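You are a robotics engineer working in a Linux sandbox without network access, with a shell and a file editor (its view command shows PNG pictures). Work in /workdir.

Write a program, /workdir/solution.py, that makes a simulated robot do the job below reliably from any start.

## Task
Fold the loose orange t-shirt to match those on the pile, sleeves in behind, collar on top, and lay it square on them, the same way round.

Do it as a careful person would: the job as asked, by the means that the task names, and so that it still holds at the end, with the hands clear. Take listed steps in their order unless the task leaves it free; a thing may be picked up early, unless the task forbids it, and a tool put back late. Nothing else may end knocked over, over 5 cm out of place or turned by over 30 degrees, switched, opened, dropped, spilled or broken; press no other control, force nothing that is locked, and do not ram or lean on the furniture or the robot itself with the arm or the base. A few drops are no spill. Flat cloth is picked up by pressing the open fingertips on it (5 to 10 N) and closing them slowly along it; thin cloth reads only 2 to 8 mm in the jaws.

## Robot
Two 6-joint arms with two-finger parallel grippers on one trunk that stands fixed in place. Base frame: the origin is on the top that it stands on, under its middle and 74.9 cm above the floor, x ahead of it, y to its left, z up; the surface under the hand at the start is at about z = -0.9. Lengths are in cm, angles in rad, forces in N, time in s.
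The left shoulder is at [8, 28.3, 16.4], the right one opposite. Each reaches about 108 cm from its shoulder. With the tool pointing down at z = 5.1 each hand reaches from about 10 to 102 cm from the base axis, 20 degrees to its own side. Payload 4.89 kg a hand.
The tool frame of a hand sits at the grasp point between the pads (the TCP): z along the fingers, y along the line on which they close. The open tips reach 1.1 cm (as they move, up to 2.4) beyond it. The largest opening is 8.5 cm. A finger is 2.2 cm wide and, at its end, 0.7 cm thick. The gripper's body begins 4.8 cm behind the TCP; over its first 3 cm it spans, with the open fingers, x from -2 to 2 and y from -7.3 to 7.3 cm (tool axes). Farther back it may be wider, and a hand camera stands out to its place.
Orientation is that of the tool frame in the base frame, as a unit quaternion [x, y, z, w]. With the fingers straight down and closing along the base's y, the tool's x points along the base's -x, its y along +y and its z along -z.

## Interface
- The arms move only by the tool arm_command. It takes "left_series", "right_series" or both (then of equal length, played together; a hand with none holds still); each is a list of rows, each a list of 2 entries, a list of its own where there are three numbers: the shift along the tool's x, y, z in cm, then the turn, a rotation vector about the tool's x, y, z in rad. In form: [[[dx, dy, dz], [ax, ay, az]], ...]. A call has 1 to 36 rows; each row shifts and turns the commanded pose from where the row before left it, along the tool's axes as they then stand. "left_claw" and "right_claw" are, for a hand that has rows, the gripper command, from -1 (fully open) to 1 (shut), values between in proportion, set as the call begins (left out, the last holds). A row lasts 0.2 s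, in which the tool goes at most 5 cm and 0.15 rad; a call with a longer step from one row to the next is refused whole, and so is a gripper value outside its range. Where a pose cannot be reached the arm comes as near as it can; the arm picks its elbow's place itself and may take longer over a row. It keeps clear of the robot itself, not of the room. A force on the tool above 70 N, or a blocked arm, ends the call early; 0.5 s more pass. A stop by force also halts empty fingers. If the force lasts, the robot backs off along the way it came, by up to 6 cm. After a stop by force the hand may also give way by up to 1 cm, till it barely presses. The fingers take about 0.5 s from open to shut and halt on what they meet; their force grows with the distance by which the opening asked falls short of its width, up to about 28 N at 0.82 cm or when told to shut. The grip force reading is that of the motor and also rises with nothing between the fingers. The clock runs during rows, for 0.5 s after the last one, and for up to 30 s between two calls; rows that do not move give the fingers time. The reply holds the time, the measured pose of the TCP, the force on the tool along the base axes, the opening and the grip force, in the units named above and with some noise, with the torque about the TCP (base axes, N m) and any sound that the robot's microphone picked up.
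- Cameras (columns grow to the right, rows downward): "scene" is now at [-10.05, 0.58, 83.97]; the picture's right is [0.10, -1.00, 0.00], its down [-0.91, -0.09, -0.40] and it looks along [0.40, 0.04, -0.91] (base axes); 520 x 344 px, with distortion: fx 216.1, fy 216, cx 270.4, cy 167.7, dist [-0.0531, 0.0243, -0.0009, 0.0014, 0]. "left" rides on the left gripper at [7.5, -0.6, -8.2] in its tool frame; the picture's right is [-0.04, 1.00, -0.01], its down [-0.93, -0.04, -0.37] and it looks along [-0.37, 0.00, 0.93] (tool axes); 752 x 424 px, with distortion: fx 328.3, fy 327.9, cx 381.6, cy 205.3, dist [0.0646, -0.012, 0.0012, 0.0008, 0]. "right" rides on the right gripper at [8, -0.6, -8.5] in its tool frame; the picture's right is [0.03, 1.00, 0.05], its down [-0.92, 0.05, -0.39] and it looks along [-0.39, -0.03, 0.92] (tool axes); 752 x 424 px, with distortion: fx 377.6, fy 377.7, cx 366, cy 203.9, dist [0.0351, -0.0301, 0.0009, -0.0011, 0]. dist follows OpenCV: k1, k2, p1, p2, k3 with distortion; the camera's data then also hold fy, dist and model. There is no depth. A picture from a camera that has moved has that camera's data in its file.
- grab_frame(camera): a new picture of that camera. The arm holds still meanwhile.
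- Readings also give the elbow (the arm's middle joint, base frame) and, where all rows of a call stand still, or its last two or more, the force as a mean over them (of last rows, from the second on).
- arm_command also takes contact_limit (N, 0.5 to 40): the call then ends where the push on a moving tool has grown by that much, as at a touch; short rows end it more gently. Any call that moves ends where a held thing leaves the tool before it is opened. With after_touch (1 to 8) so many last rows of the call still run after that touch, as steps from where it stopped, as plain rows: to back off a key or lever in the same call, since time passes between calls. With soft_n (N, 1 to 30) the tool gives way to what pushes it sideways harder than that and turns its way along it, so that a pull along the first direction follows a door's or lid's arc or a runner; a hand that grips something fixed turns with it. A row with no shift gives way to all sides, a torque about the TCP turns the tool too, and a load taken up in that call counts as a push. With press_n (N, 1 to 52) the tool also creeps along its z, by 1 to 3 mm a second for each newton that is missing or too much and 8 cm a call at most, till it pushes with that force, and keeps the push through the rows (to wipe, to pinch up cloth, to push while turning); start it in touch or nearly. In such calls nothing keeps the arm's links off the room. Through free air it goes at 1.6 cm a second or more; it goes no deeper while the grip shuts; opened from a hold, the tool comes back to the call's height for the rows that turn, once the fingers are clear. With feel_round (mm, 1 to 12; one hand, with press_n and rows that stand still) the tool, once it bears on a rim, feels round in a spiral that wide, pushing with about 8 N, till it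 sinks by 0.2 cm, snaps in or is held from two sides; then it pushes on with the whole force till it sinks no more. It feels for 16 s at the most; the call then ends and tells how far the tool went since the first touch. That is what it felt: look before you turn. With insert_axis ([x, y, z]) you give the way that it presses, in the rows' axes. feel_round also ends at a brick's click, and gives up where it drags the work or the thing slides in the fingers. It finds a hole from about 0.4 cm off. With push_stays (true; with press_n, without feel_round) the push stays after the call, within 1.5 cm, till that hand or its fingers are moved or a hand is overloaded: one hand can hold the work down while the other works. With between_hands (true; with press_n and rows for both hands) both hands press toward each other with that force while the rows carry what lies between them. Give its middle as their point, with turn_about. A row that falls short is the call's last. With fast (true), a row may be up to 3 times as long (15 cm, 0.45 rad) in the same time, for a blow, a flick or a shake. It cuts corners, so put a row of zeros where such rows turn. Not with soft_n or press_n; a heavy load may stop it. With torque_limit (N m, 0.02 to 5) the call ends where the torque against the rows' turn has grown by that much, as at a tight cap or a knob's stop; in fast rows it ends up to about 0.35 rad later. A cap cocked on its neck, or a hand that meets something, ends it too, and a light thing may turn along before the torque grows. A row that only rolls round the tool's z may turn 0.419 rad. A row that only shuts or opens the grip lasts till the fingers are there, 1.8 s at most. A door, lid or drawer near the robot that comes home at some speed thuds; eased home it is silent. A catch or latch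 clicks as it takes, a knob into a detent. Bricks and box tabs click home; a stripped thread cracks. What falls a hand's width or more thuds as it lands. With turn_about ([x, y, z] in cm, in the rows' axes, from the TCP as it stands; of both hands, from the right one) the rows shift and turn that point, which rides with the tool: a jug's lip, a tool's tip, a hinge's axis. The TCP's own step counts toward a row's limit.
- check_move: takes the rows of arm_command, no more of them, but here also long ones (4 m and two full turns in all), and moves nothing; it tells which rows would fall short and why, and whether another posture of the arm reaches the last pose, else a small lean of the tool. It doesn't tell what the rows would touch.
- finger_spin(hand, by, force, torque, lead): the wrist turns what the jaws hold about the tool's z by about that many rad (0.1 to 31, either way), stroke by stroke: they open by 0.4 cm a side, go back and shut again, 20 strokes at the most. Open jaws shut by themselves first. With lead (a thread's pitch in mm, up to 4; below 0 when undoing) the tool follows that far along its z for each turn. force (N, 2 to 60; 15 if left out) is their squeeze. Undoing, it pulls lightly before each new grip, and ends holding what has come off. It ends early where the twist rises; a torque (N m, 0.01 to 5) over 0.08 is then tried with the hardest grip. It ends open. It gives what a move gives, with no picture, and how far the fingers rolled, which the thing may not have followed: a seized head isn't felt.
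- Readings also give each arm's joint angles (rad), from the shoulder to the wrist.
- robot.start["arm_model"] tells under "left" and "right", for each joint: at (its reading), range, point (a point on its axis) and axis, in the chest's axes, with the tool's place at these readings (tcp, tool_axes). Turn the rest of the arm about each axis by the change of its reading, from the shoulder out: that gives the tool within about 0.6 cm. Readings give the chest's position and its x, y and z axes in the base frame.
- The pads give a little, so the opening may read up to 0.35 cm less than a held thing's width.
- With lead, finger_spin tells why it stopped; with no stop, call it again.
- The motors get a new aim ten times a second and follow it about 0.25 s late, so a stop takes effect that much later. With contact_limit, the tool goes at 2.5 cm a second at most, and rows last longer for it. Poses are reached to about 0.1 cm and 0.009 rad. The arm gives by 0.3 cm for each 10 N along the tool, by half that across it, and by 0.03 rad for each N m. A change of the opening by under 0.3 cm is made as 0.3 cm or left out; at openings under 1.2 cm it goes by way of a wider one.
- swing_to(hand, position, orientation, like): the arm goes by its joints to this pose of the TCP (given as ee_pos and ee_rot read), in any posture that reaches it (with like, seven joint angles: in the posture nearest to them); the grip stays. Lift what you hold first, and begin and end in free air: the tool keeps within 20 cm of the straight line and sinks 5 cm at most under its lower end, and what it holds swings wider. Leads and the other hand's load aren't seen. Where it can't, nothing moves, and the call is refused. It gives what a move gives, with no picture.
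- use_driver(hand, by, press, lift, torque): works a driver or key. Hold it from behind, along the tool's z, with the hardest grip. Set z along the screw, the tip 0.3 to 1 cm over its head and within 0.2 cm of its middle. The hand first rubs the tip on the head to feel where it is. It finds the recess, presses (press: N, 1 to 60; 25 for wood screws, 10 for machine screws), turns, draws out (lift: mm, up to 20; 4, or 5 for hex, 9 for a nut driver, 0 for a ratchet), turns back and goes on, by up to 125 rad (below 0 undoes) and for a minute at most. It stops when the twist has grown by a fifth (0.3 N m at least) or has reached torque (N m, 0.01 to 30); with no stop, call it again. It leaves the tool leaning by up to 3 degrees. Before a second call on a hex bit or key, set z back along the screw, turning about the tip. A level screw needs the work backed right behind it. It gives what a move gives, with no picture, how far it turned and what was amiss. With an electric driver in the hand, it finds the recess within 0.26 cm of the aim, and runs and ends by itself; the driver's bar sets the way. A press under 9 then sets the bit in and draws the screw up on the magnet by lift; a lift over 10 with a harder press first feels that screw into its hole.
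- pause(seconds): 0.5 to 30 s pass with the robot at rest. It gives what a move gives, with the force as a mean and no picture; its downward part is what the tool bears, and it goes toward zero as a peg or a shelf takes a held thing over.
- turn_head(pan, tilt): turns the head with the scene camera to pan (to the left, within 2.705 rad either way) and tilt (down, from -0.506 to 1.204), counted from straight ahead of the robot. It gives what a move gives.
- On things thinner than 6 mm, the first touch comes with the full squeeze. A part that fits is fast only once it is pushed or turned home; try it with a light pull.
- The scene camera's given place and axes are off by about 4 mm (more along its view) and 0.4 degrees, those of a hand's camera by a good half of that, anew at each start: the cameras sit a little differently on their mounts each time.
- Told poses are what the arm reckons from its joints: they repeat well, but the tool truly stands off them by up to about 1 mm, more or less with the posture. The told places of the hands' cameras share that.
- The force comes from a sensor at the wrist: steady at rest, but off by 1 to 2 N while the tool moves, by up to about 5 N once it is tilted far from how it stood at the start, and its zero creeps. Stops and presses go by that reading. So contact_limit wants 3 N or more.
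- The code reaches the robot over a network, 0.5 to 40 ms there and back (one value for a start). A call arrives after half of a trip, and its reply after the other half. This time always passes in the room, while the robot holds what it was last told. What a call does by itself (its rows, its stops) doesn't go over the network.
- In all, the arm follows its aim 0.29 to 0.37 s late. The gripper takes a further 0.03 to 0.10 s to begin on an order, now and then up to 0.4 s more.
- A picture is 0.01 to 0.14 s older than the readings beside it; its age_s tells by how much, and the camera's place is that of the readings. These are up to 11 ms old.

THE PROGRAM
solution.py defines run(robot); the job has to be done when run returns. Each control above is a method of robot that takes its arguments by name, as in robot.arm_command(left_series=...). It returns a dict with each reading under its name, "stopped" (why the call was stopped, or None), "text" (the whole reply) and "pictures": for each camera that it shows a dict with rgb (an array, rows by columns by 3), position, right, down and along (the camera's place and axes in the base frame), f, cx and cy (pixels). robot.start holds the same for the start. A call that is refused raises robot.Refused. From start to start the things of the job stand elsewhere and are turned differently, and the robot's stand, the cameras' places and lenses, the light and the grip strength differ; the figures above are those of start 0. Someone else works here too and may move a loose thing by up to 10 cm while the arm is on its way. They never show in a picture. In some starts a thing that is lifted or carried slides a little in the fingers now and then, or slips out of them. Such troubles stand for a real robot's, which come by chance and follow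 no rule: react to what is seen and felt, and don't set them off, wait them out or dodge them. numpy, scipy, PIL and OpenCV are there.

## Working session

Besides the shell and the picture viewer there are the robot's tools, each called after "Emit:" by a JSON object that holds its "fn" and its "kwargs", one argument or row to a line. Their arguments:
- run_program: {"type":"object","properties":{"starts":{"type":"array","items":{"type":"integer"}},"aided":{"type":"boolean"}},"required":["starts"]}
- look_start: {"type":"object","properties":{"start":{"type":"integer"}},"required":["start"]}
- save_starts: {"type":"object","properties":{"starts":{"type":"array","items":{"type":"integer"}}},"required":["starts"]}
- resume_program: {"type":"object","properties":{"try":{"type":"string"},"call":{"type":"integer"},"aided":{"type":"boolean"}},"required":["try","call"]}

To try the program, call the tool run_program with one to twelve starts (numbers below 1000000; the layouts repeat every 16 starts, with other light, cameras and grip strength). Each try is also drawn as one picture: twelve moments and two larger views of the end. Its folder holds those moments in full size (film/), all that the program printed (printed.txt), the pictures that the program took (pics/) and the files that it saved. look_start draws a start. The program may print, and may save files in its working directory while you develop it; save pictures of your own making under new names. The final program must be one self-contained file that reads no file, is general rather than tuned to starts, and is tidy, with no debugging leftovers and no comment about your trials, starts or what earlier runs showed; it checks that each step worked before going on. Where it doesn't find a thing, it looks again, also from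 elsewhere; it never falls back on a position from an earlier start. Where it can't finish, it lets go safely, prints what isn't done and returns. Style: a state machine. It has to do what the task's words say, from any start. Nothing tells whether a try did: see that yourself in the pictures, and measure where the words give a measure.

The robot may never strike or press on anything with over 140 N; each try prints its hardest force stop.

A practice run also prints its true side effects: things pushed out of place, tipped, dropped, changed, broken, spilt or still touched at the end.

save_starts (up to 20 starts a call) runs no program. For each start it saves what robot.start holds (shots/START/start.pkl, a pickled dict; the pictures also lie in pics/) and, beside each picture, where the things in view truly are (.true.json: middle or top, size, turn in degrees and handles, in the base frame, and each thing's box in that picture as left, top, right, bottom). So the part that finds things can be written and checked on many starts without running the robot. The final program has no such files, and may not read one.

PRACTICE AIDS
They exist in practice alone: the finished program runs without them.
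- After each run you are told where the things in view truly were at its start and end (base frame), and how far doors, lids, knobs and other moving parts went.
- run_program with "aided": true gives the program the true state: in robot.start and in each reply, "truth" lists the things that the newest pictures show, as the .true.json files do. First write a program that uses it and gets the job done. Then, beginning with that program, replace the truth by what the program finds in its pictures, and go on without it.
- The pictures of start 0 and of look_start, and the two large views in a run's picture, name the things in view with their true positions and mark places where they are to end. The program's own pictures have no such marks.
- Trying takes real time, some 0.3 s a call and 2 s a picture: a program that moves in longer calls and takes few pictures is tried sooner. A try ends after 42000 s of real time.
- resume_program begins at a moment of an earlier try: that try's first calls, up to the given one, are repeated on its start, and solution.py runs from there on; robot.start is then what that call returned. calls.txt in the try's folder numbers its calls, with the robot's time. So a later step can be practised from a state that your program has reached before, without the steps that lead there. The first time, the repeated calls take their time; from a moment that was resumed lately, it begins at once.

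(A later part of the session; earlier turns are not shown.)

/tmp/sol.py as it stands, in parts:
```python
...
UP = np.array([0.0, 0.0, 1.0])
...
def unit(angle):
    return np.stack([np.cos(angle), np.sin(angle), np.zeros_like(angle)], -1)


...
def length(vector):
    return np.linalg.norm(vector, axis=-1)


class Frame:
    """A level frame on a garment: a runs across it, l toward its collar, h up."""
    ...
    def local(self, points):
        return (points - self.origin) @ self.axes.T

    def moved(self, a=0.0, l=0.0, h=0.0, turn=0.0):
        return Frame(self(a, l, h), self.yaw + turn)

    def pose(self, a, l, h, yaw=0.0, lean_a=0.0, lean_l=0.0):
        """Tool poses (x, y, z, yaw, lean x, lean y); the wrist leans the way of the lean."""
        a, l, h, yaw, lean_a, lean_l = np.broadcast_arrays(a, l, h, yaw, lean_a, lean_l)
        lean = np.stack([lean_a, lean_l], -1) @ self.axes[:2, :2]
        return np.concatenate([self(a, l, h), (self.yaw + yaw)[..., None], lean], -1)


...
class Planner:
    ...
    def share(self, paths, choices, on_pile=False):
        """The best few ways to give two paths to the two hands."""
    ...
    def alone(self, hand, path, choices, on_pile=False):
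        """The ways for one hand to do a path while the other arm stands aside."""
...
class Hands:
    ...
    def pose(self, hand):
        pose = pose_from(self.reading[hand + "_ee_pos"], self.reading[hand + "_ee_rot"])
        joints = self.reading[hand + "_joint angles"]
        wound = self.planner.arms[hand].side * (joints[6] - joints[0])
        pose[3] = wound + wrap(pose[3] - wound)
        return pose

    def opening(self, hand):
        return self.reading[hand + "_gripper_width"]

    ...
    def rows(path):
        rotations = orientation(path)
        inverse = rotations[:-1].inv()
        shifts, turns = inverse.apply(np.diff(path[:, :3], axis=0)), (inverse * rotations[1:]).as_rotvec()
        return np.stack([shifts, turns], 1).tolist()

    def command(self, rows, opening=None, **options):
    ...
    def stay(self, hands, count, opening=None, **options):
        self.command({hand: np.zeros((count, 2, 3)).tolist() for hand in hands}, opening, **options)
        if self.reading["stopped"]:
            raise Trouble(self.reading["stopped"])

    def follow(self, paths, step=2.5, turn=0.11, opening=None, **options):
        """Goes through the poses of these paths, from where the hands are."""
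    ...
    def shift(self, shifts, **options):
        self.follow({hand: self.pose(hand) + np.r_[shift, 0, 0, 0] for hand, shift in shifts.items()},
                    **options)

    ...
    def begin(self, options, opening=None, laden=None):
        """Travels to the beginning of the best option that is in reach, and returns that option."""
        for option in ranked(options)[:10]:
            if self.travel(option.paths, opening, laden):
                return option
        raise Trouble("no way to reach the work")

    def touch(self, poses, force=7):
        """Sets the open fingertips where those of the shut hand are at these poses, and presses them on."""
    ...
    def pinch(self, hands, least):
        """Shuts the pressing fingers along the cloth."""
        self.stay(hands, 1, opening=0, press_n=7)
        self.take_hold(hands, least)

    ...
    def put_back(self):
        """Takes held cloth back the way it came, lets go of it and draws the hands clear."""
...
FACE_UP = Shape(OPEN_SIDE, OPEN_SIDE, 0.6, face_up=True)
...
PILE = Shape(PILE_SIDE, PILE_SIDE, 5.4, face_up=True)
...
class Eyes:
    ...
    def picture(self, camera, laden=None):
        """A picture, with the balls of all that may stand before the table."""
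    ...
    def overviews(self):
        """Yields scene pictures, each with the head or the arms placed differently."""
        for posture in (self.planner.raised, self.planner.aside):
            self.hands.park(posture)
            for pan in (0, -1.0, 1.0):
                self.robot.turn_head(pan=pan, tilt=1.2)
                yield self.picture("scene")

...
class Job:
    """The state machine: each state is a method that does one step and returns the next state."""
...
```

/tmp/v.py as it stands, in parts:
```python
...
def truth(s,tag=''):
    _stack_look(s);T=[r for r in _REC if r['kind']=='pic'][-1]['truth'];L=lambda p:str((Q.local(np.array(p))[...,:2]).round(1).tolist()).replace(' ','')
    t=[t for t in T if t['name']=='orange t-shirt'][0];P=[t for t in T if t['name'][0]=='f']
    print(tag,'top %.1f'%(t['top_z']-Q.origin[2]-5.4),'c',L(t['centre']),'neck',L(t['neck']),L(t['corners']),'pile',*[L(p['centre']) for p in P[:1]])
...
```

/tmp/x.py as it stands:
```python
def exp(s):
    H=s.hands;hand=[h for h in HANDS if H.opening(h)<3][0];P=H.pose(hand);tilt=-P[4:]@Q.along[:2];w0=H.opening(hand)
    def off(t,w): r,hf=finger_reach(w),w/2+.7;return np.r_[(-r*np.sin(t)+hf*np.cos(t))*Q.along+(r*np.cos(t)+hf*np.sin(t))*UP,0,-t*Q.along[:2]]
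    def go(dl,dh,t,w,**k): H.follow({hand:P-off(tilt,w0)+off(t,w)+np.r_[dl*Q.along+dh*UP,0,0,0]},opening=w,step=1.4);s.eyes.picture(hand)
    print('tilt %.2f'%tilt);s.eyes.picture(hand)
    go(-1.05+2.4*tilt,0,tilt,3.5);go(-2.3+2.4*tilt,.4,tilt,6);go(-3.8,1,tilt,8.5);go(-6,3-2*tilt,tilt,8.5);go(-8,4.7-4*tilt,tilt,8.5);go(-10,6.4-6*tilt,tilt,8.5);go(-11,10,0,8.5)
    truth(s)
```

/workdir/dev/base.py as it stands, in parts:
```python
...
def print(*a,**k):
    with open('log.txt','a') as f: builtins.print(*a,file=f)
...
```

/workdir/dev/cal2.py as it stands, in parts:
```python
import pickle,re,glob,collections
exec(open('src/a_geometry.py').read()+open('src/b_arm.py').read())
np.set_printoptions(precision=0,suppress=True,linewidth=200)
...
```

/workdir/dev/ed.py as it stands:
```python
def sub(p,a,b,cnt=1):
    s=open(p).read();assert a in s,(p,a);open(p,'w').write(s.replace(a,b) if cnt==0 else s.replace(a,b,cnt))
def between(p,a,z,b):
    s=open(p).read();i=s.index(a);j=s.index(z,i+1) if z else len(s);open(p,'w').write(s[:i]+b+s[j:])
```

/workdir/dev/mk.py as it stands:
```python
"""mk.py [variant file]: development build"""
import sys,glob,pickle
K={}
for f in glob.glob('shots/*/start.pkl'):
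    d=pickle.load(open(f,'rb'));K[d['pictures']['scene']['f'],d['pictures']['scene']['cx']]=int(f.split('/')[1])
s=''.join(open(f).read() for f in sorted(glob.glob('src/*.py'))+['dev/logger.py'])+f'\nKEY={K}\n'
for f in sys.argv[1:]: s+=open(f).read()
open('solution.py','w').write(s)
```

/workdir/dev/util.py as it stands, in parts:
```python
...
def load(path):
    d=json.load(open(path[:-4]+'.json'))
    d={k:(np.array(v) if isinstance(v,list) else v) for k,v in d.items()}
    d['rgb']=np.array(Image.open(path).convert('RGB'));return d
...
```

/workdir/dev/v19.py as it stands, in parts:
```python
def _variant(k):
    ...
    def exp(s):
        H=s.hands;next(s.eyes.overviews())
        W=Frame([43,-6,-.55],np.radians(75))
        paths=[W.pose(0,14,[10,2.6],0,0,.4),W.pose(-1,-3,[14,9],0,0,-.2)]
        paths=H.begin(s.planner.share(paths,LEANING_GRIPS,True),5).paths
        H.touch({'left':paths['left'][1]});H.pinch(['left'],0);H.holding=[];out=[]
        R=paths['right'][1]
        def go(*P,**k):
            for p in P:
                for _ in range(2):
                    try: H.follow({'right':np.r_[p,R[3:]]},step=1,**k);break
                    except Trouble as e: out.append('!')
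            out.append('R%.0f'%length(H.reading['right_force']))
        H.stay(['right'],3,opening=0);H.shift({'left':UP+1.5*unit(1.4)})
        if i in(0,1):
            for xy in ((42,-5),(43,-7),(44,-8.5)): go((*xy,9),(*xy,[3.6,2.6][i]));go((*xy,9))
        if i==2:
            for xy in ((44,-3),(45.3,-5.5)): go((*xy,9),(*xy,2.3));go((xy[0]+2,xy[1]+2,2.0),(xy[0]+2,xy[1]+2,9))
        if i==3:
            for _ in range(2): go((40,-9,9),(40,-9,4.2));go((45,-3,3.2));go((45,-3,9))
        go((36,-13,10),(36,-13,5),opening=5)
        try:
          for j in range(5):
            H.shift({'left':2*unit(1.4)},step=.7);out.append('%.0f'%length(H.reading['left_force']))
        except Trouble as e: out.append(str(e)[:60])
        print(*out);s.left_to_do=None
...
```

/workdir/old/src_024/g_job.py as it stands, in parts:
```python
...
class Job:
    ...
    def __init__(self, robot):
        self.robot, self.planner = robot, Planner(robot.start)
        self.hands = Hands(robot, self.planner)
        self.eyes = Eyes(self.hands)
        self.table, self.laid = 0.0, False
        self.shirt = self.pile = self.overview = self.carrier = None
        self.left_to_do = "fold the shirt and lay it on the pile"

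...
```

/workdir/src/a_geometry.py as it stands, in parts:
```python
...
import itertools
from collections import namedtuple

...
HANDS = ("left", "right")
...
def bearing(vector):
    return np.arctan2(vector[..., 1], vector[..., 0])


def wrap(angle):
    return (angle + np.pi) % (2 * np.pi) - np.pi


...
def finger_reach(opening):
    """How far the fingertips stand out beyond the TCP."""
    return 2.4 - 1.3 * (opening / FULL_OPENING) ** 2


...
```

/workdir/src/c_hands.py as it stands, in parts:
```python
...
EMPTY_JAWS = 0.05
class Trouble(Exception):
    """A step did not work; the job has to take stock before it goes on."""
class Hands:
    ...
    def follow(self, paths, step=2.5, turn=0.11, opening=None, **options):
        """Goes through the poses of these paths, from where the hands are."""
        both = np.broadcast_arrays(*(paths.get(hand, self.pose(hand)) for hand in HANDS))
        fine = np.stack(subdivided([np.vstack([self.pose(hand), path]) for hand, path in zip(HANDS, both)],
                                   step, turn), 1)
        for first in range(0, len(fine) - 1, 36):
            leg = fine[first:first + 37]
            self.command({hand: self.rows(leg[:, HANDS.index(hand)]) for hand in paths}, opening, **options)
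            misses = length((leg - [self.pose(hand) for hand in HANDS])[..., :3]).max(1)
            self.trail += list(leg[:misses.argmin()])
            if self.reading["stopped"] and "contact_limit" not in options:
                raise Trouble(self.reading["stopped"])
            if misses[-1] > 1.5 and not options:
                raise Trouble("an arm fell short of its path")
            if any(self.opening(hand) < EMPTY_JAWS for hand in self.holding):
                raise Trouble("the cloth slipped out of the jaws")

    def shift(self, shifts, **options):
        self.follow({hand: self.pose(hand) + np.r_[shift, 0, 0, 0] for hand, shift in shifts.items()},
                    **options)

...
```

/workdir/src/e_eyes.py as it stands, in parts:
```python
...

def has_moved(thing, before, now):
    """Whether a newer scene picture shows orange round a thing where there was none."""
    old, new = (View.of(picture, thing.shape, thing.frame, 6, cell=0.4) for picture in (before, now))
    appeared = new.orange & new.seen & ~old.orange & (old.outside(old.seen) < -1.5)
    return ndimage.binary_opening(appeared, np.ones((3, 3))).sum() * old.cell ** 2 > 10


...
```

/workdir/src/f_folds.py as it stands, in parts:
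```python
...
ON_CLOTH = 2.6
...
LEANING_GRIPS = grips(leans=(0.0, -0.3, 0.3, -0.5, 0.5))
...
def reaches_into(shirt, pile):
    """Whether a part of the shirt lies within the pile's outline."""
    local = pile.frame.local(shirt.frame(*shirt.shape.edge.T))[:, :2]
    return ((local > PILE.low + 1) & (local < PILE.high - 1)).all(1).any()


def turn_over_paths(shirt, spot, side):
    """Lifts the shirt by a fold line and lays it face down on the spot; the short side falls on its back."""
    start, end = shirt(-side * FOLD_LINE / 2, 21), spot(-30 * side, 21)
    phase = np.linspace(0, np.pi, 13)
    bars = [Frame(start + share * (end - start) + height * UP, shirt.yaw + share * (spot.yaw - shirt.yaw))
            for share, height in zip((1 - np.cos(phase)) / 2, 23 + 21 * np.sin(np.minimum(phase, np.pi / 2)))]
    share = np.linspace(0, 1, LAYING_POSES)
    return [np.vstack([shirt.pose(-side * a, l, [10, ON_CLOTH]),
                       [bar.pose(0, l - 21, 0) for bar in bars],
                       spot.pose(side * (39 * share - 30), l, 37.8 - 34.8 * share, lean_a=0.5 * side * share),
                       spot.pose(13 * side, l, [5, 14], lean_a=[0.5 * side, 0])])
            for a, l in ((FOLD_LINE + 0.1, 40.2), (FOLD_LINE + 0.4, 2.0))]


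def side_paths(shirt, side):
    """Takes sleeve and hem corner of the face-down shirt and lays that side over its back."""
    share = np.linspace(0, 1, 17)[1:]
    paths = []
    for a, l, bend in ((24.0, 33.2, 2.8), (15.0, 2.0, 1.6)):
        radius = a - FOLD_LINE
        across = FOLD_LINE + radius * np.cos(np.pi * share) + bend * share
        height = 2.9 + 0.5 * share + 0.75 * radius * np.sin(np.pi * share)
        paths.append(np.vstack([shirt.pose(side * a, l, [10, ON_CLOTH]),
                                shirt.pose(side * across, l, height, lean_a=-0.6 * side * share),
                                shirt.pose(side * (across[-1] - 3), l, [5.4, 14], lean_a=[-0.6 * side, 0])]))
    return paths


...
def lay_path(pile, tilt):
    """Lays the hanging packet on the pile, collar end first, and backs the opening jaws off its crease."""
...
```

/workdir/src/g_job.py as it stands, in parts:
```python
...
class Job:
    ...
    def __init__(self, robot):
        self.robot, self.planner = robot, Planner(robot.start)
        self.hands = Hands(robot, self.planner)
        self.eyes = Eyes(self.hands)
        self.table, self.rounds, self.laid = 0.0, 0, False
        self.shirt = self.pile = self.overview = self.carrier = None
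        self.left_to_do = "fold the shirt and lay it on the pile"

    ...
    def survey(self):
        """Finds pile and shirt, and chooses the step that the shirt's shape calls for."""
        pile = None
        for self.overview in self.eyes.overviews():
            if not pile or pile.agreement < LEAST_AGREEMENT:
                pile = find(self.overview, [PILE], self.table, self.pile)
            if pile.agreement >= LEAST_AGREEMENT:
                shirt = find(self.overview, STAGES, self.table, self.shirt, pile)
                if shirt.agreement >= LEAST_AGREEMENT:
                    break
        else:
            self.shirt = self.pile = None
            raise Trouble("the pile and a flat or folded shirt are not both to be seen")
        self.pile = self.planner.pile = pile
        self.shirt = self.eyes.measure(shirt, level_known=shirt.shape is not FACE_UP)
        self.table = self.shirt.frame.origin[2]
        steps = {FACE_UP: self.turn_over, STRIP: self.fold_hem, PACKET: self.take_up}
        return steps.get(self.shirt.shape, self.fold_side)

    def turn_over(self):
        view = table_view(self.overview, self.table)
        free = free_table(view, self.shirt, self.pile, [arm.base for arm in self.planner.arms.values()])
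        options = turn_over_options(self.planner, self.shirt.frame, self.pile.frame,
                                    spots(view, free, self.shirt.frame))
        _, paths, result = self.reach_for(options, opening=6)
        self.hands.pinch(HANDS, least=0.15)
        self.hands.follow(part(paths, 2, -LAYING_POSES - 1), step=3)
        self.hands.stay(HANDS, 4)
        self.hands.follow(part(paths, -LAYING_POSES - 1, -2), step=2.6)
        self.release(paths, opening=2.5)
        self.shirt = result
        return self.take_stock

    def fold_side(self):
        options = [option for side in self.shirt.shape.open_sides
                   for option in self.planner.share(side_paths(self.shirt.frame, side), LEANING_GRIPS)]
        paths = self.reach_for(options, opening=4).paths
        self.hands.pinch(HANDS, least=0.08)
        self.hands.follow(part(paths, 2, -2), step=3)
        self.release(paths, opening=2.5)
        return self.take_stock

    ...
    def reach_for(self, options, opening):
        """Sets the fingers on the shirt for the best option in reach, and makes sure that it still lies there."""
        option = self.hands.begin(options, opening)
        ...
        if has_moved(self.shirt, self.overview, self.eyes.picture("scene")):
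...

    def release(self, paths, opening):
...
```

View /tmp/a.png

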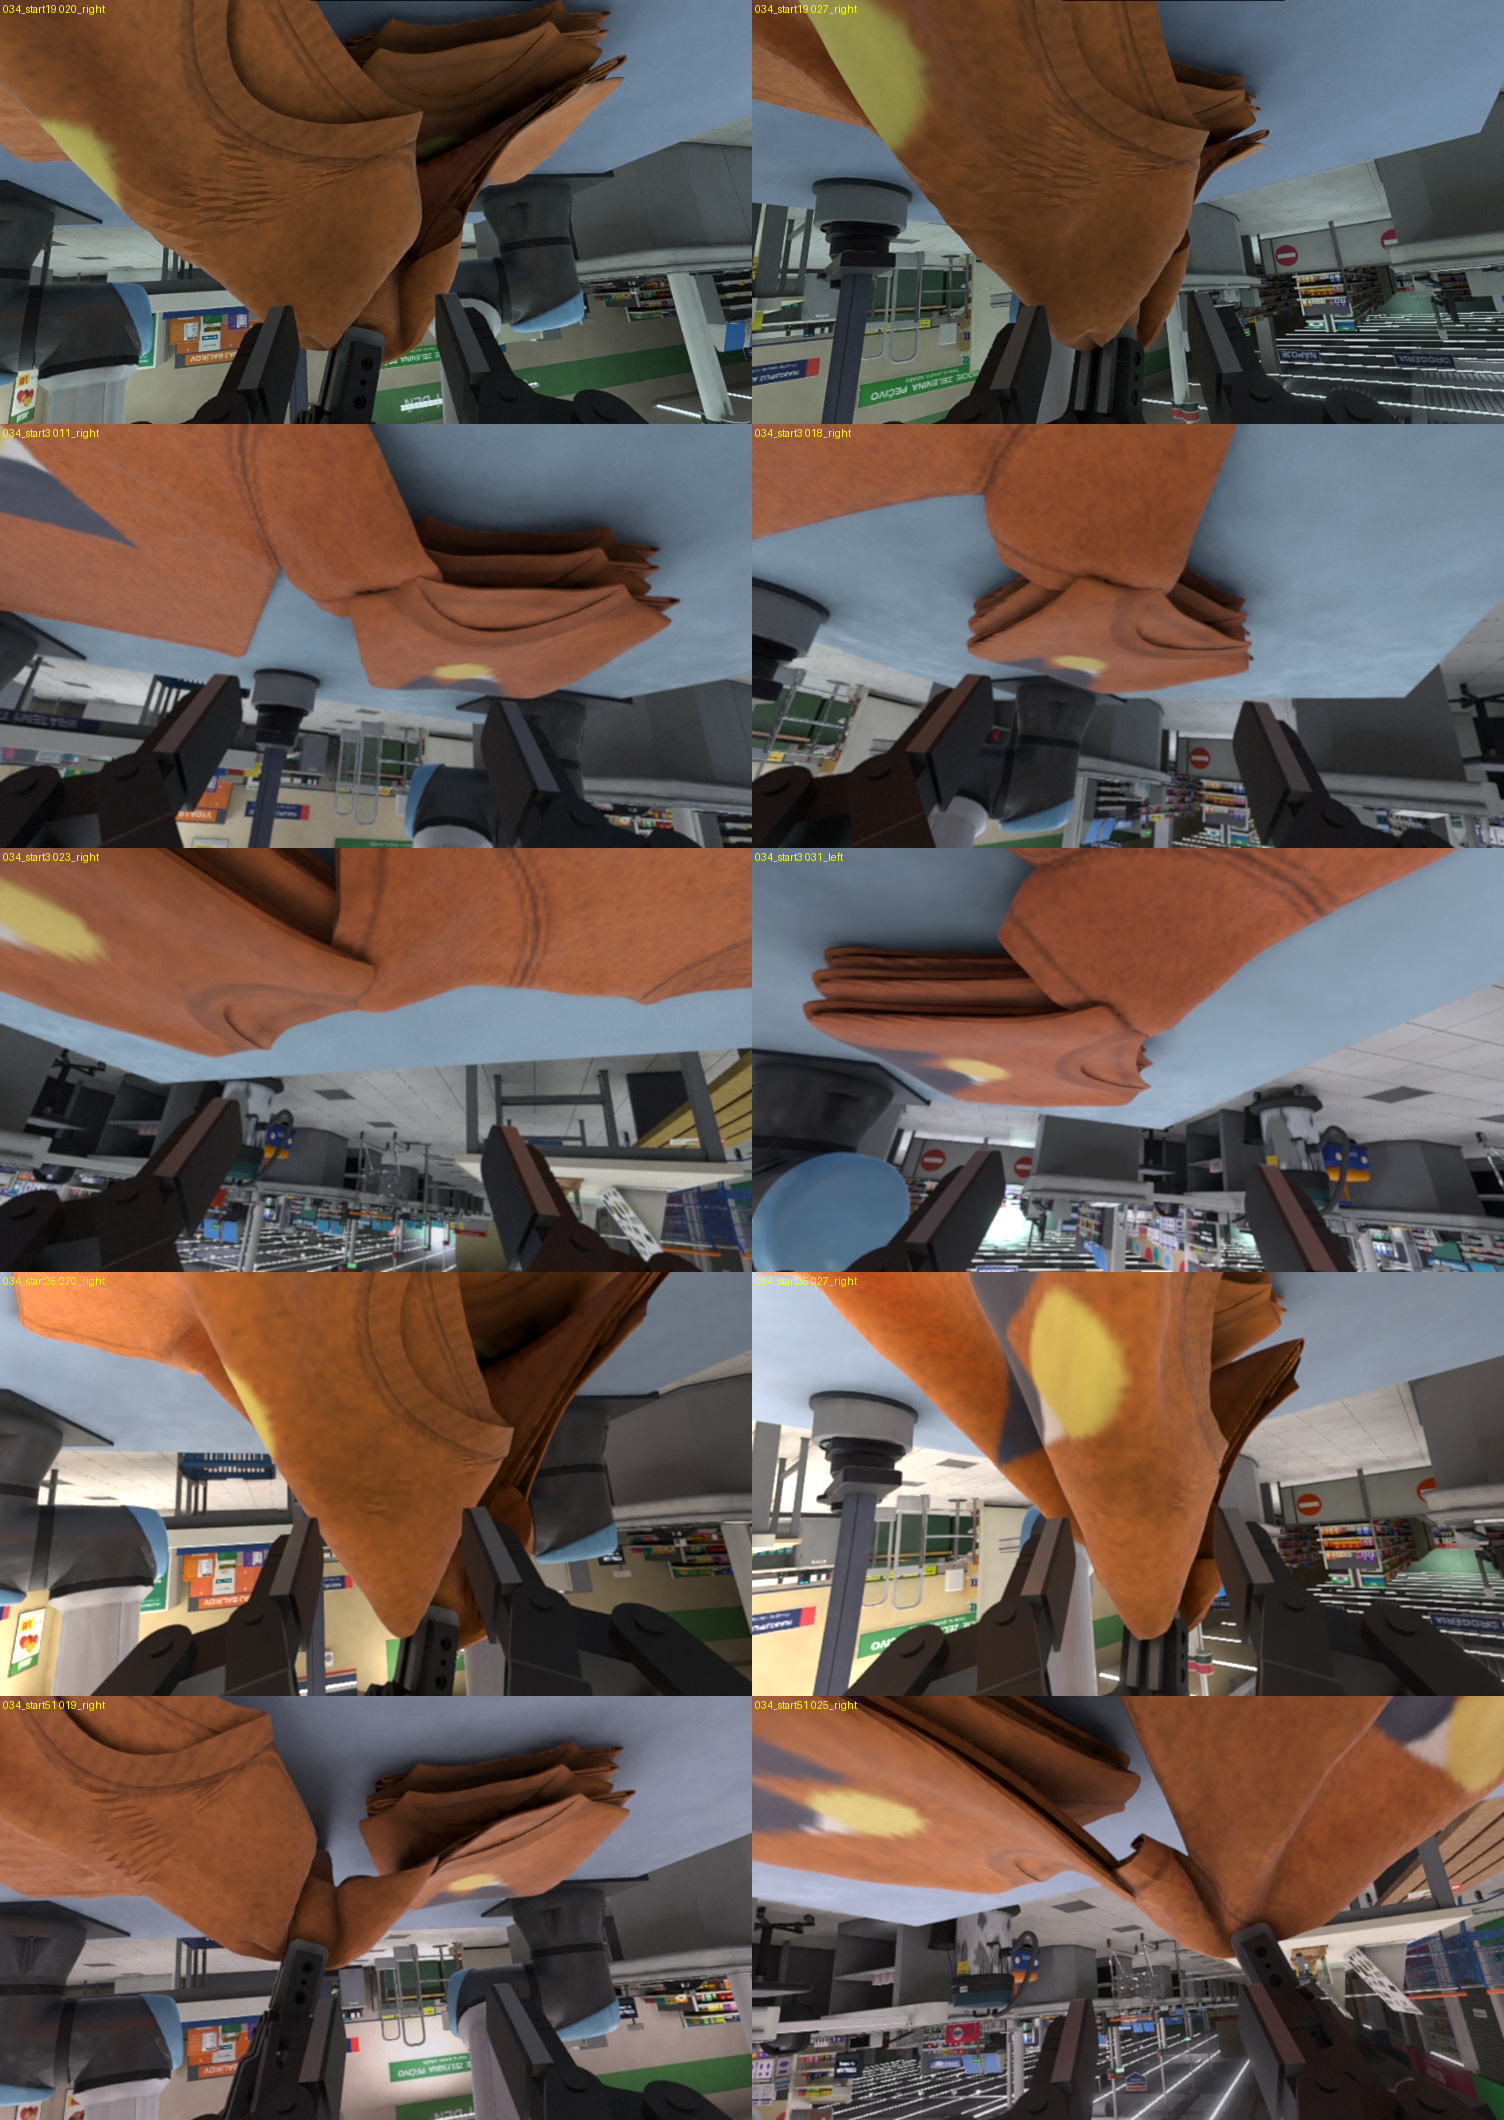

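```bash
cd /workdir && cat > dev/v35.py <<'EOF'
def _variant(k):
    i=(k-3)//16
    def exp(s):
        H=s.hands;next(s.eyes.overviews())
        W=Frame([43,-6,-.55],np.radians(75))
        paths=[W.pose(0,10,[10,2.6],0,0,.4),W.pose(-2,-4 if i!=6 else -1.5,[14,7.8],np.pi/2,0,-.15)]
        paths=H.begin(s.planner.share(paths,LEANING_GRIPS,True),6).paths
        H.touch({'left':paths['left'][1]});H.pinch(['left'],0);H.holding=[];out=[]
        H.follow({'right':paths['right'][1]},opening=2.5);H.follow({'right':paths['right'][1]-[0,0,2.5,0,0,0]},step=1)
        H.shift({'left':2*UP})
        H.stay(['right'],10,press_n=35 if i<7 else 48,push_stays=True)
        out.append('z%.1f'%H.pose('right')[2])
        def go(d,**k):
            H.command({'left':H.rows(np.array([H.pose('left')+np.r_[x,0,0,0] for x in [0*UP,*d]]))},**k)
            if H.reading['stopped']: out.append(H.reading['stopped'][:70])
            return length(H.reading['left_force'])
        a=np.radians([75,15,165,75,75,45,75,75][i]);d=unit(a) if i!=3 else UP
        if i in(1,2,3,5):
            t=np.array([43,-6,5])+9*d-H.pose('left')[:3]+(3*W.along if i==3 else 0);go([t*x/6 for x in range(1,7)])
        for j in range(13):
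            if i in(4,5) and j>2: f=go([-8*d,-8*d,2*d,2*d,-8*d,-8*d,2*d,2*d],fast=True)
            else: f=go([d,2*d])
            out.append('%.0f'%f)
            if f>45 or H.opening('left')<.05: break
        print(*out,H.opening('left'),H.reading['right_force']);s.eyes.picture('scene')
        go([-d*x*2 for x in range(1,5)]);H.put_back();next(s.eyes.overviews())
        s.left_to_do=None
    Job.survey=exp
    Job.MAX_ROUNDS=1
EOF
python dev/mk.py dev/v35.py
```

```text
(no output)
```

Emit:
{"fn": "run_program", "kwargs": {
  "starts": [3,19,35,51,67,83,99,115],
  "aided": true
}}

```text
start 3: the program ran to its end; ended at 58 s after 33 calls; force stops 0; side effects: none; picture: runs/035_start3/film.png
truly, at the start (base frame, cm): orange t-shirt middle [37.5, 17.7, -0.2], its own corners (two of the hem, then the upper outer ends) [[17.9, 38.2, -0.5], [11.8, 5.7, -0.5], [44.5, -8.3, 3.5], [53.3, 40.2, -0.2]], the middle of its top edge [57.2, 13.9, -0.5], 100% lying open; folded orange t-shirt middle [35.7, -14.9, 4.3]; folded orange t-shirt middle [35.6, -14.3, 2.3]; folded orange t-shirt middle [35.3, -15.0, 0.3]
truly, at the end (base frame, cm): orange t-shirt middle [39.3, 17.0, -0.1], its own corners (two of the hem, then the upper outer ends) [[18.2, 34.9, -0.5], [18.8, 1.8, -0.5], [45.1, -7.2, 2.7], [54.1, 39.6, -0.2]], the middle of its top edge [57.1, 13.5, -0.5], 91% lying open; folded orange t-shirt middle [36.7, -12.9, 3.9]; folded orange t-shirt middle [36.1, -13.4, 2.0]; folded orange t-shirt middle [35.6, -14.3, 0.2]
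z3.0 2 5 11 19 28 36 44 52 0.36 [10.8, 38.2, 39.1]
exp: stopped in row 5 (right hand): the held thing left the tool; the commanded pose is now the measured one
Not done: fold the shirt and lay it on the pile.

start 19: the program ran to its end; ended at 62 s after 34 calls; force stops 0; side effects: none; picture: runs/035_start19/film.png
truly, at the start (base frame, cm): orange t-shirt middle [37.5, 17.6, -0.2], its own corners (two of the hem, then the upper outer ends) [[17.9, 38.2, -0.5], [11.8, 5.7, -0.5], [44.5, -8.3, 3.5], [53.3, 40.2, -0.2]], the middle of its top edge [57.2, 13.9, -0.5], 100% lying open; folded orange t-shirt middle [35.7, -14.9, 4.3]; folded orange t-shirt middle [35.6, -14.3, 2.3]; folded orange t-shirt middle [35.3, -15.0, 0.3]
truly, at the end (base frame, cm): orange t-shirt middle [45.3, 7.2, 0.5], its own corners (two of the hem, then the upper outer ends) [[28.0, 24.6, 0.5], [26.6, -3.9, 0.7], [45.4, -8.8, 2.8], [65.5, 21.4, -0.3]], the middle of its top edge [54.3, -1.7, -0.5], 64% lying open; folded orange t-shirt middle [36.0, -13.2, 3.9]; folded orange t-shirt middle [35.7, -13.7, 2.0]; folded orange t-shirt middle [35.2, -14.6, 0.2]
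z2.9 5 9 13 10 16 22 30 stopped in row 2 (left hand): the held thing left the tool; the comman 2 0.0 [2.0, 0.9, 33.6]
exp: stopped in row 5 (right hand): the held thing left the tool; the commanded pose is now the measured one
Not done: fold the shirt and lay it on the pile.

start 35: the program ran to its end; ended at 63 s after 35 calls; force stops 0; side effects: shirt pile was pushed out of place; picture: runs/035_start35/film.png
truly, at the start (base frame, cm): orange t-shirt middle [37.5, 17.6, -0.2], its own corners (two of the hem, then the upper outer ends) [[17.9, 38.2, -0.5], [11.8, 5.7, -0.5], [44.5, -8.3, 3.5], [53.3, 40.2, -0.2]], the middle of its top edge [57.2, 13.9, -0.5], 100% lying open; folded orange t-shirt middle [35.7, -14.9, 4.3]; folded orange t-shirt middle [35.6, -14.3, 2.3]; folded orange t-shirt middle [35.3, -15.0, 0.3]
truly, at the end (base frame, cm): orange t-shirt middle [28.4, 7.6, 0.8], its own corners (two of the hem, then the upper outer ends) [[23.7, 33.6, -0.4], [8.6, 4.7, -0.2], [35.0, 0.7, 1.9], [50.3, 11.0, -0.1]], the middle of its top edge [28.4, -2.5, -0.3], 57% lying open; folded orange t-shirt middle [36.5, -14.1, 1.9]; folded orange t-shirt middle [37.9, -9.9, 3.3]; folded orange t-shirt middle [36.1, -15.1, 0.2]
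z2.9 6 9 15 20 25 31 40 40 49 0.55 [-41.0, 10.1, 36.2]
exp: stopped in row 5 (right hand): the held thing left the tool; the commanded pose is now the measured one
Not done: fold the shirt and lay it on the pile.

start 51: the program ran to its end; ended at 52 s after 28 calls; force stops 0; side effects: none; picture: runs/035_start51/film.png
truly, at the start (base frame, cm): orange t-shirt middle [37.5, 17.7, -0.2], its own corners (two of the hem, then the upper outer ends) [[17.9, 38.2, -0.5], [11.8, 5.7, -0.5], [44.5, -8.3, 3.5], [53.3, 40.2, -0.2]], the middle of its top edge [57.2, 13.9, -0.5], 100% lying open; folded orange t-shirt middle [35.7, -14.9, 4.3]; folded orange t-shirt middle [35.6, -14.3, 2.3]; folded orange t-shirt middle [35.3, -15.0, 0.3]
truly, at the end (base frame, cm): orange t-shirt middle [40.3, 7.2, 0.5], its own corners (two of the hem, then the upper outer ends) [[24.6, 28.6, -0.5], [19.6, -4.0, -0.5], [44.8, -6.9, 2.8], [59.1, 20.9, -0.3]], the middle of its top edge [53.1, -1.6, 0.3], 68% lying open; folded orange t-shirt middle [36.3, -13.7, 3.9]; folded orange t-shirt middle [35.7, -14.3, 1.9]; folded orange t-shirt middle [35.3, -15.0, 0.2]
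z2.4 11 15 stopped in row 2 (left hand): the held thing left the tool; the comman 1 0.0 [0.3, 0.8, 17.2]
The shirt lies folded on the pile.

start 67: the program ran to its end; ended at 74 s after 36 calls; force stops 0; side effects: none; picture: runs/035_start67/film.png
truly, at the start (base frame, cm): orange t-shirt middle [37.5, 17.6, -0.2], its own corners (two of the hem, then the upper outer ends) [[17.9, 38.2, -0.5], [11.8, 5.7, -0.5], [44.5, -8.3, 3.5], [53.3, 40.2, -0.2]], the middle of its top edge [57.2, 13.9, -0.5], 100% lying open; folded orange t-shirt middle [35.7, -14.9, 4.3]; folded orange t-shirt middle [35.6, -14.3, 2.3]; folded orange t-shirt middle [35.3, -15.0, 0.3]
truly, at the end (base frame, cm): orange t-shirt middle [39.8, 15.9, 0.0], its own corners (two of the hem, then the upper outer ends) [[19.4, 34.1, -0.5], [21.6, 1.2, -0.3], [45.2, -6.6, 2.7], [54.9, 36.1, 0.6]], the middle of its top edge [56.3, 12.6, 0.2], 84% lying open; folded orange t-shirt middle [37.0, -13.4, 3.9]; folded orange t-shirt middle [36.1, -13.8, 2.0]; folded orange t-shirt middle [35.6, -14.7, 0.2]
z2.8 2 4 8 3 5 11 17 25 34 41 48 0.19 [9.4, 35.1, 38.4]
exp: stopped in row 4 (right hand): the held thing left the tool; the commanded pose is now the measured one
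Not done: fold the shirt and lay it on the pile.

start 83: the program ran to its end; ended at 65 s after 30 calls; force stops 0; side effects: none; picture: runs/035_start83/film.png
truly, at the start (base frame, cm): orange t-shirt middle [37.5, 17.6, -0.2], its own corners (two of the hem, then the upper outer ends) [[17.9, 38.2, -0.5], [11.8, 5.7, -0.5], [44.5, -8.3, 3.5], [53.3, 40.2, -0.2]], the middle of its top edge [57.2, 13.9, -0.5], 100% lying open; folded orange t-shirt middle [35.7, -14.9, 4.3]; folded orange t-shirt middle [35.6, -14.3, 2.3]; folded orange t-shirt middle [35.3, -15.0, 0.3]
truly, at the end (base frame, cm): orange t-shirt middle [42.1, 12.4, 0.0], its own corners (two of the hem, then the upper outer ends) [[20.5, 29.2, -0.5], [23.9, -3.8, -0.3], [44.4, -8.3, 2.5], [56.2, 34.6, -0.2]], the middle of its top edge [58.6, 8.2, -0.5], 85% lying open; folded orange t-shirt middle [36.1, -13.7, 3.9]; folded orange t-shirt middle [35.7, -14.3, 2.0]; folded orange t-shirt middle [35.3, -15.0, 0.2]
z3.0 3 6 10 stopped in row 7 (left hand): the held thing left the tool; the comman 0 0.0 [-0.5, 1.3, 36.7]
exp: an arm fell short of its path
stand_clear: an arm fell short of its path
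Not done: fold the shirt and lay it on the pile.

start 99: the program ran to its end; ended at 59 s after 34 calls; force stops 0; side effects: none; picture: runs/035_start99/film.png
truly, at the start (base frame, cm): orange t-shirt middle [37.5, 17.6, -0.2], its own corners (two of the hem, then the upper outer ends) [[17.9, 38.2, -0.5], [11.8, 5.7, -0.5], [44.5, -8.3, 3.5], [53.3, 40.2, -0.2]], the middle of its top edge [57.2, 13.9, -0.5], 100% lying open; folded orange t-shirt middle [35.7, -14.9, 4.3]; folded orange t-shirt middle [35.6, -14.3, 2.3]; folded orange t-shirt middle [35.3, -15.0, 0.3]
truly, at the end (base frame, cm): orange t-shirt middle [39.0, 15.8, 0.0], its own corners (two of the hem, then the upper outer ends) [[19.3, 35.5, -0.5], [15.9, 2.6, 0.1], [45.2, -7.9, 2.6], [55.1, 37.0, 0.0]], the middle of its top edge [57.7, 11.0, -0.4], 94% lying open; folded orange t-shirt middle [36.2, -14.1, 3.8]; folded orange t-shirt middle [36.1, -13.5, 1.9]; folded orange t-shirt middle [35.7, -14.3, 0.2]
z2.7 3 9 19 27 29 31 39 38 41 stopped in row 2 (left hand): the held thing left the tool; the comman 2 0.0 [1.3, 6.5, 22.1]
The shirt lies folded on the pile.

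start 115: the program ran to its end; ended at 69 s after 34 calls; force stops 0; side effects: none; picture: runs/035_start115/film.png
truly, at the start (base frame, cm): orange t-shirt middle [37.5, 17.6, -0.2], its own corners (two of the hem, then the upper outer ends) [[17.9, 38.2, -0.5], [11.8, 5.7, -0.5], [44.5, -8.3, 3.5], [53.3, 40.2, -0.2]], the middle of its top edge [57.2, 13.9, -0.5], 100% lying open; folded orange t-shirt middle [35.7, -14.9, 4.3]; folded orange t-shirt middle [35.6, -14.3, 2.3]; folded orange t-shirt middle [35.3, -15.0, 0.3]
truly, at the end (base frame, cm): orange t-shirt middle [39.1, 16.4, -0.1], its own corners (two of the hem, then the upper outer ends) [[18.5, 35.0, -0.5], [16.9, 1.9, 0.1], [45.0, -8.1, 2.7], [54.4, 39.1, -0.1]], the middle of its top edge [57.5, 12.7, -0.5], 94% lying open; folded orange t-shirt middle [36.4, -13.1, 3.8]; folded orange t-shirt middle [35.8, -13.4, 2.0]; folded orange t-shirt middle [35.3, -14.3, 0.2]
z2.6 5 8 10 14 17 21 29 37 47 0.32 [8.2, 32.5, 51.5]
exp: stopped in row 4 (right hand): the held thing left the tool; the commanded pose is now the measured one
Not done: fold the shirt and lay it on the pile.
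```

```bash
cd /workdir && tail -14 runs/035_start83/log.txt | cut -c1-420
```

```text
[ 401] 19 t=38 {'left_series': 2}  | l [53.42, 4.5, 4.83] F[-8.2, -5.4, -0.9] w0.64 , tilt: [0.002, 1.199]
[ 452] 20 t=40 {'fast': 1, 'left_series': 8} stopped in row 7 (left hand): the held thing left the tool; the comman | l [48.67, -0.38, 4.93] F[-0.2, 0.2, -0.1] w0.0 stopped in row 7 (left hand): the held thing left the tool; the commanded pose is now the measured one
[ 452] 21 pic scene
[ 489] 22 t=42 {'left_series': 4}  | l [43.49, -5.59, 5.11] F[15.5, 19.6, 1.6] w0.0 , tilt: [0.002, 1.199]
[ 536] 23 t=46 {'left_series': 2, 'left_claw': 0.06}  | l [44.12, -5.23, 4.94] F[12.8, 0.3, -4.3] w3.8 , tilt: [0.002, 1.199]
[ 586] 24 t=52 {'right_series': 2, 'right_claw': 0.06}  | r [39.98, -9.0, 2.66] F[-12.9, -9.8, 33.2] w4.16 , tilt: [0.002, 1.199]
[ 618] 25 t=54 {'left_series': 7, 'right_series': 7}  | l [43.64, -5.37, 18.14] F[23.2, 32.6, 4.9] w4.2 | r [39.86, -9.36, 16.37] F[-23.4, -30.9, -5.9] w3.6 , tilt: [0.002, 1.199]
[ 618] STATE let_go
[ 631] 26 t=55 {'left_series': 2, 'left_claw': 0.01}  | l [43.63, -5.38, 18.15] F[23.3, 32.5, 4.3] w4.2 , tilt: [0.002, 1.199]
[ 634] 27 t=56 {'right_series': 2, 'right_claw': 0.06}  | r [39.86, -9.36, 16.4] F[-23.7, -31.0, -5.5] w3.6 , tilt: [0.002, 1.199]
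[ 636] 28 t=57 {'left_series': 1, 'right_series': 1}  | l [43.4, -5.5, 18.43] F[14.4, 33.0, 11.3] w4.44 | r [40.15, -9.35, 17.83] F[-15.4, -31.8, -11.1] w3.44 , tilt: [0.002, 1.199]
[ 636] STATE take_stock
[ 636] STATE stand_clear
[ 642] 30 t=65 {'left_series': 36, 'left_claw': -1.0, 'right_series': 36, 'right_claw': -1.0}  | l [49.12, 31.86, 38.26] F[-0.5, 0.2, 1.3] w8.52 | r [51.28, -32.08, 38.69] F[0.6, 0.6, -0.3] w8.52 , tilt: [0.002, 1.199]
```

```bash
cd /workdir && cat > dev/hang2.py <<'EOF'
import pickle,sys,glob,numpy as np;sys.path.insert(0,'/tmp');import sol as S
np.set_printoptions(precision=1,suppress=True,floatmode='fixed',sign=' ')
for d in sorted(sum((glob.glob(f'runs/{r}_*') for r in sys.argv[1:]),[])):
    R=pickle.load(open(d+'/rec.pkl','rb'));Q=[r for r in R if r['kind']=='MEASURE' and r['shape']=='PILE']
    if not Q: continue
    Q=S.Frame(Q[0]['o'],Q[0]['yaw']).moved(h=5.4);P=[r for r in R if r['kind']=='pic']
    T=lambda r:([t for t in r['truth'] if t['name']=='orange t-shirt']+[None])[0];h=T([r for r in P if r['cam']=='scene'][-1]);f=T(P[-1]);L=lambda p:Q.local(np.array(p))
    if h: print(d[5:].replace('_start',' ').ljust(8),'hang c',L(h['centre'])[:2],'neck',L(h['neck']),'hem',*L(h['own_corners'][:2]),'| c',L(f['centre'])[:2],'neck',L(f['neck'])[:2])
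EOF
python dev/hang2.py 024 033
```

```text
024 15   hang c [-0.5 45.4] neck [-0.8 43.5  4.3] hem [-4.7 44.3  4.1] [  1.2  42.9   4.8] | c [-0.1 32.9] neck [-1.0 44.6]
024 16   hang c [-0.1 45.2] neck [  0.2  47.6   4.7] hem [-3.2 45.1  4.7] [  2.1  43.1   5.0] | c [-0.4 32.1] neck [-0.1 43.4]
024 17   hang c [-0.2 46.8] neck [-0.3 48.8  3.7] hem [-3.1 46.3  4.5] [  2.5  45.2   4.7] | c [-0.2 33.9] neck [-0.2 46.0]
024 20   hang c [  0.3  45.2] neck [  0.1  50.8   3.9] hem [-2.5 43.9  3.7] [  2.1  45.6   4.9] | c [  0.4  33.3] neck [  0.4  45.2]
024 22   hang c [-0.3 45.9] neck [-0.0 49.6  3.5] hem [-2.2 45.2  4.8] [  1.7  46.3   5.1] | c [-0.7 33.1] neck [-0.5 45.0]
024 23   hang c [-0.9 45.1] neck [-1.4 47.6  2.4] hem [-3.9 44.5  4.8] [  1.6  42.4   4.8] | c [-0.4 33.9] neck [-0.9 46.5]
024 26   hang c [-0.3 45.2] neck [-0.3 49.8  5.2] hem [-3.1 45.4  4.8] [  0.9  44.4   4.8] | c [-0.3 32.4] neck [-1.3 43.7]
024 27   hang c [  0.1  46.4] neck [  0.3  52.1   4.6] hem [-2.0 45.9  3.5] [  1.7  44.7   4.1] | c [  0.5  25.7] neck [-0.4 37.0]
024 29   hang c [-0.0 45.4] neck [  0.2  49.4   4.9] hem [-2.7 44.1  4.7] [  1.8  44.1   4.0] | c [  0.3  32.7] neck [  0.2  43.9]
024 31   hang c [-0.2 45.1] neck [-0.6 47.3  4.2] hem [-3.0 44.2  4.3] [  1.7  42.7   5.2] | c [-0.2 32.7] neck [-0.2 44.3]
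024 6    hang c [  0.0  46.0] neck [-0.2 50.4  3.7] hem [-1.6 46.1  4.8] [  1.4  46.2   5.4] | c [-0.2 33.4] neck [-0.3 45.7]
024 7    hang c [-0.4 45.0] neck [-0.7 48.1  3.3] hem [-3.4 44.4  4.0] [  1.6  42.9   5.1] | c [-0.4 32.9] neck [-1.0 45.4]
033 1021 hang c [-0.3 45.2] neck [-0.3 48.8  4.2] hem [-2.5 44.2  3.8] [  3.1  43.5   3.4] | c [  0.0  32.4] neck [  0.1  44.3]
033 1024 hang c [-0.0 45.0] neck [  0.1  48.3   5.2] hem [-3.1 44.1  2.6] [  1.1  44.9   3.5] | c [  0.1  33.2] neck [  0.9  43.8]
033 1025 hang c [-0.1 46.4] neck [-0.5 50.9  3.5] hem [-3.4 44.5  3.7] [  2.0  45.0   3.3] | c [-0.3 34.4] neck [-0.8 46.1]
033 1026 hang c [  0.0  45.5] neck [  0.3  46.9   2.8] hem [-2.7 45.1  2.9] [  1.8  43.1   3.4] | c [  0.3  33.9] neck [  1.4  45.4]
033 1028 hang c [  0.1  45.4] neck [-0.3 46.5  2.7] hem [-2.8 45.3  2.7] [  0.8  44.4   3.3] | c [  0.4  34.7] neck [  2.1  45.3]
033 1032 hang c [  0.1  45.4] neck [  0.8  45.0   3.5] hem [-2.1 45.1  3.2] [  2.1  42.4   4.1] | c [  0.0  33.2] neck [  1.8  44.3]
033 1034 hang c [-0.4 45.0] neck [-2.1 48.2  3.3] hem [-4.0 44.5  3.9] [  0.8  44.2   3.6] | c [-0.3 33.2] neck [-2.2 45.1]
033 1035 hang c [-0.4 46.4] neck [-0.7 50.1  3.9] hem [-2.1 46.9  3.5] [  2.0  45.9   3.2] | c [-0.4 33.9] neck [-0.5 45.4]
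033 1036 hang c [-0.6 45.0] neck [-0.9 47.6  4.3] hem [-4.0 42.8  4.0] [  2.0  43.6   3.6] | c [-0.7 32.5] neck [-1.1 43.8]
033 1038 hang c [  0.3  44.8] neck [  0.1  49.3   4.4] hem [-2.5 44.9  2.6] [  2.6  44.8   2.5] | c [  0.2  33.0] neck [-0.3 43.8]
033 1039 hang c [-0.4 45.2] neck [-0.4 49.5  3.9] hem [-2.9 44.1  3.5] [  1.0  42.9   3.6] | c [  0.3  33.7] neck [  0.1  45.7]
033 6    hang c [-0.2 44.9] neck [  0.3  46.3   3.4] hem [-2.6 45.2  3.8] [  1.3  43.3   4.0] | c [-0.3 33.2] neck [  0.0  44.9]
```

```bash
cd /workdir && cat > /tmp/e.py <<'EOF'
import sys;sys.path.insert(0,'dev')
from ed import *
C='src/c_hands.py'
between(C,'        for first in range(0, len(fine) - 1, 36):','    def shift','''        while len(fine) > 1:
            leg = fine[:37]
            self.command({hand: self.rows(leg[:, HANDS.index(hand)]) for hand in paths}, opening, **options)
            misses = length((leg - [self.pose(hand) for hand in HANDS])[..., :3]).max(1)
            self.trail += list(leg[:misses.argmin()])
            stop = self.reading["stopped"] or ""
            # Open fingers that leave soft cloth can set off the stop for a lost load.
            if "left the tool" in stop and not self.holding:
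                fine = fine[max(misses.argmin(), 1):]
                fine[0] = [self.pose(hand) for hand in HANDS]
                continue
            if stop and "contact_limit" not in options:
                raise Trouble(stop)
            if misses[-1] > 1.5 and not options:
                raise Trouble("an arm fell short of its path")
            if any(self.opening(hand) < EMPTY_JAWS for hand in self.holding):
                raise Trouble("the cloth slipped out of the jaws")
            fine = fine[36:]

''')
F='src/f_folds.py'
sub(F,'def side_paths(shirt, side):','def side_paths(shirt, side, inset=0.0):')
sub(F,'((24.0, 33.2, 2.8), (15.0, 2.0, 1.6))','((24.0 - inset, 33.2, 2.8), (14.8 - inset, 2.0, 1.6))')
sub(F,'def turn_over_paths','''def draw_path(shirt, pile):
    """Takes the shirt by its end that is farthest from the pile and draws it a little farther away."""
    edge = shirt.frame(*shirt.shape.edge.T)
    distances = length(edge - pile.frame(*PILE.middle))
    near, far = edge[distances.argmin()], edge[distances.argmax()]
    return Frame(far, bearing(far - near)).pose(0, [-5, -5, -4, 0, 0, 0], [10, ON_CLOTH, 3.5, 3.5, 5, 14])


def turn_over_paths''')
E='src/e_eyes.py'
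sub(E,'def has_moved(thing, before, now):','def has_moved(thing, before, now, margin=6):')
sub(E,'shows orange round a thing','shows orange on or round a thing')
sub(E,'thing.frame, 6, cell=0.4)','thing.frame, margin, cell=0.4)')
G='src/g_job.py'
sub(G,'''        steps = {FACE_UP''','''        self.attempts[self.shirt.shape] += 1
        if reaches_into(self.shirt, self.pile):
            return self.draw_clear
        steps = {FACE_UP''')
sub(G,'''    def turn_over(self):''','''    def draw_clear(self):
        """Draws a shirt that lies partly in the pile gently away from it; stops if the pile comes along."""
        path = draw_path(self.shirt, self.pile)
        options = [option for hand in HANDS for option in self.planner.alone(hand, path, LEANING_GRIPS)]
        _, paths, hand = self.reach_for(options, opening=4)
        self.hands.pinch([hand], least=0.08)
        self.hands.follow({hand: paths[hand][2:-2]}, step=1)
        self.release({hand: paths[hand]}, opening=4)
        if has_moved(self.pile, self.overview, next(self.eyes.overviews()), margin=0):
            self.left_to_do += ", for it is caught in the pile and drags that along"
            return self.stand_clear
        return self.take_stock

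    def turn_over(self):''')
sub(G,'''        options = [option for side in self.shirt.shape.open_sides
                   for option in self.planner.share(side_paths(self.shirt.frame, side), LEANING_GRIPS)]''','''        inset = min(0.8 * (self.attempts[self.shirt.shape] - 1), 2.4)
        options = [option for side in self.shirt.shape.open_sides
                   for option in self.planner.share(side_paths(self.shirt.frame, side, inset), LEANING_GRIPS)]''')
sub(G,"        self.table, self.rounds, self.laid = 0.0, 0, False\n","        self.table, self.laid = 0.0, False\n        self.rounds, self.attempts = 0, Counter()\n")
sub('src/a_geometry.py','import namedtuple','import Counter, namedtuple')
EOF
python /tmp/e.py; for s in 1028 1032 1034 1026; do grep -A4 "STATE lay_down" runs/033_start$s/log.txt | grep pic; done
cat > dev/x2.py <<'EOF'
def exp(s):
    H=s.hands;hand=[h for h in HANDS if H.opening(h)<3][0];P=H.pose(hand);tilt=.6
    def by(l,h,lean,opening=.9):
        reach, half = finger_reach(opening), opening / 2 + 0.7
        return Q.pose(0, l - reach * np.sin(lean) + half * np.cos(lean),5.4 + h + reach * np.cos(lean) + half * np.sin(lean), np.pi / 2, lean_l=-lean)
    path=np.vstack([[by(*p) for p in DOWN],lay_path(Q,.6)[8:]]);path[:,3]=P[3]+wrap(2*(path[0,3]-P[3]))/2
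    lean=(P[4:]@Q.across[:2])*Q.across[:2];path[:,4:]+=lean;path[:,:2]+=2.4*lean
    H.follow({hand:path[0]},step=1);H.stay([hand],2)
    H.follow({hand:path[1:-7]},step=STEP)
    H.follow({hand:path[-7]},step=1.4,opening=3.5);H.follow({hand:path[-6]},step=1.4,opening=6);H.follow({hand:path[-5:]},step=1.4,opening=8.5)
    truth(s)
STEP=2.1
def line(start,top,end,bow):
    return np.linspace((start,top,0),(end,1.5,.6),7)+np.outer(np.sin(np.linspace(0,np.pi,7)),(-bow,bow,0))
EOF
(cat dev/x2.py; echo 'DOWN=np.vstack([(48,19,0),(47.5,15,0),line(42,13,28.7,1)])') > /tmp/x.py
```

```text
[2074] 103 pic scene
[2139] 106 pic scene
```

Emit:
{"fn": "save_starts", "kwargs": {
  "starts": [1028,1032,1034,1026]
}}

```text
shots/1028: start.pkl, pics/000_scene.true.json, pics/000_right.true.json, pics/000_left.true.json
shots/1032: start.pkl, pics/000_scene.true.json, pics/000_right.true.json, pics/000_left.true.json
shots/1034: start.pkl, pics/000_scene.true.json, pics/000_right.true.json, pics/000_left.true.json
shots/1026: start.pkl, pics/000_scene.true.json, pics/000_right.true.json, pics/000_left.true.json
```

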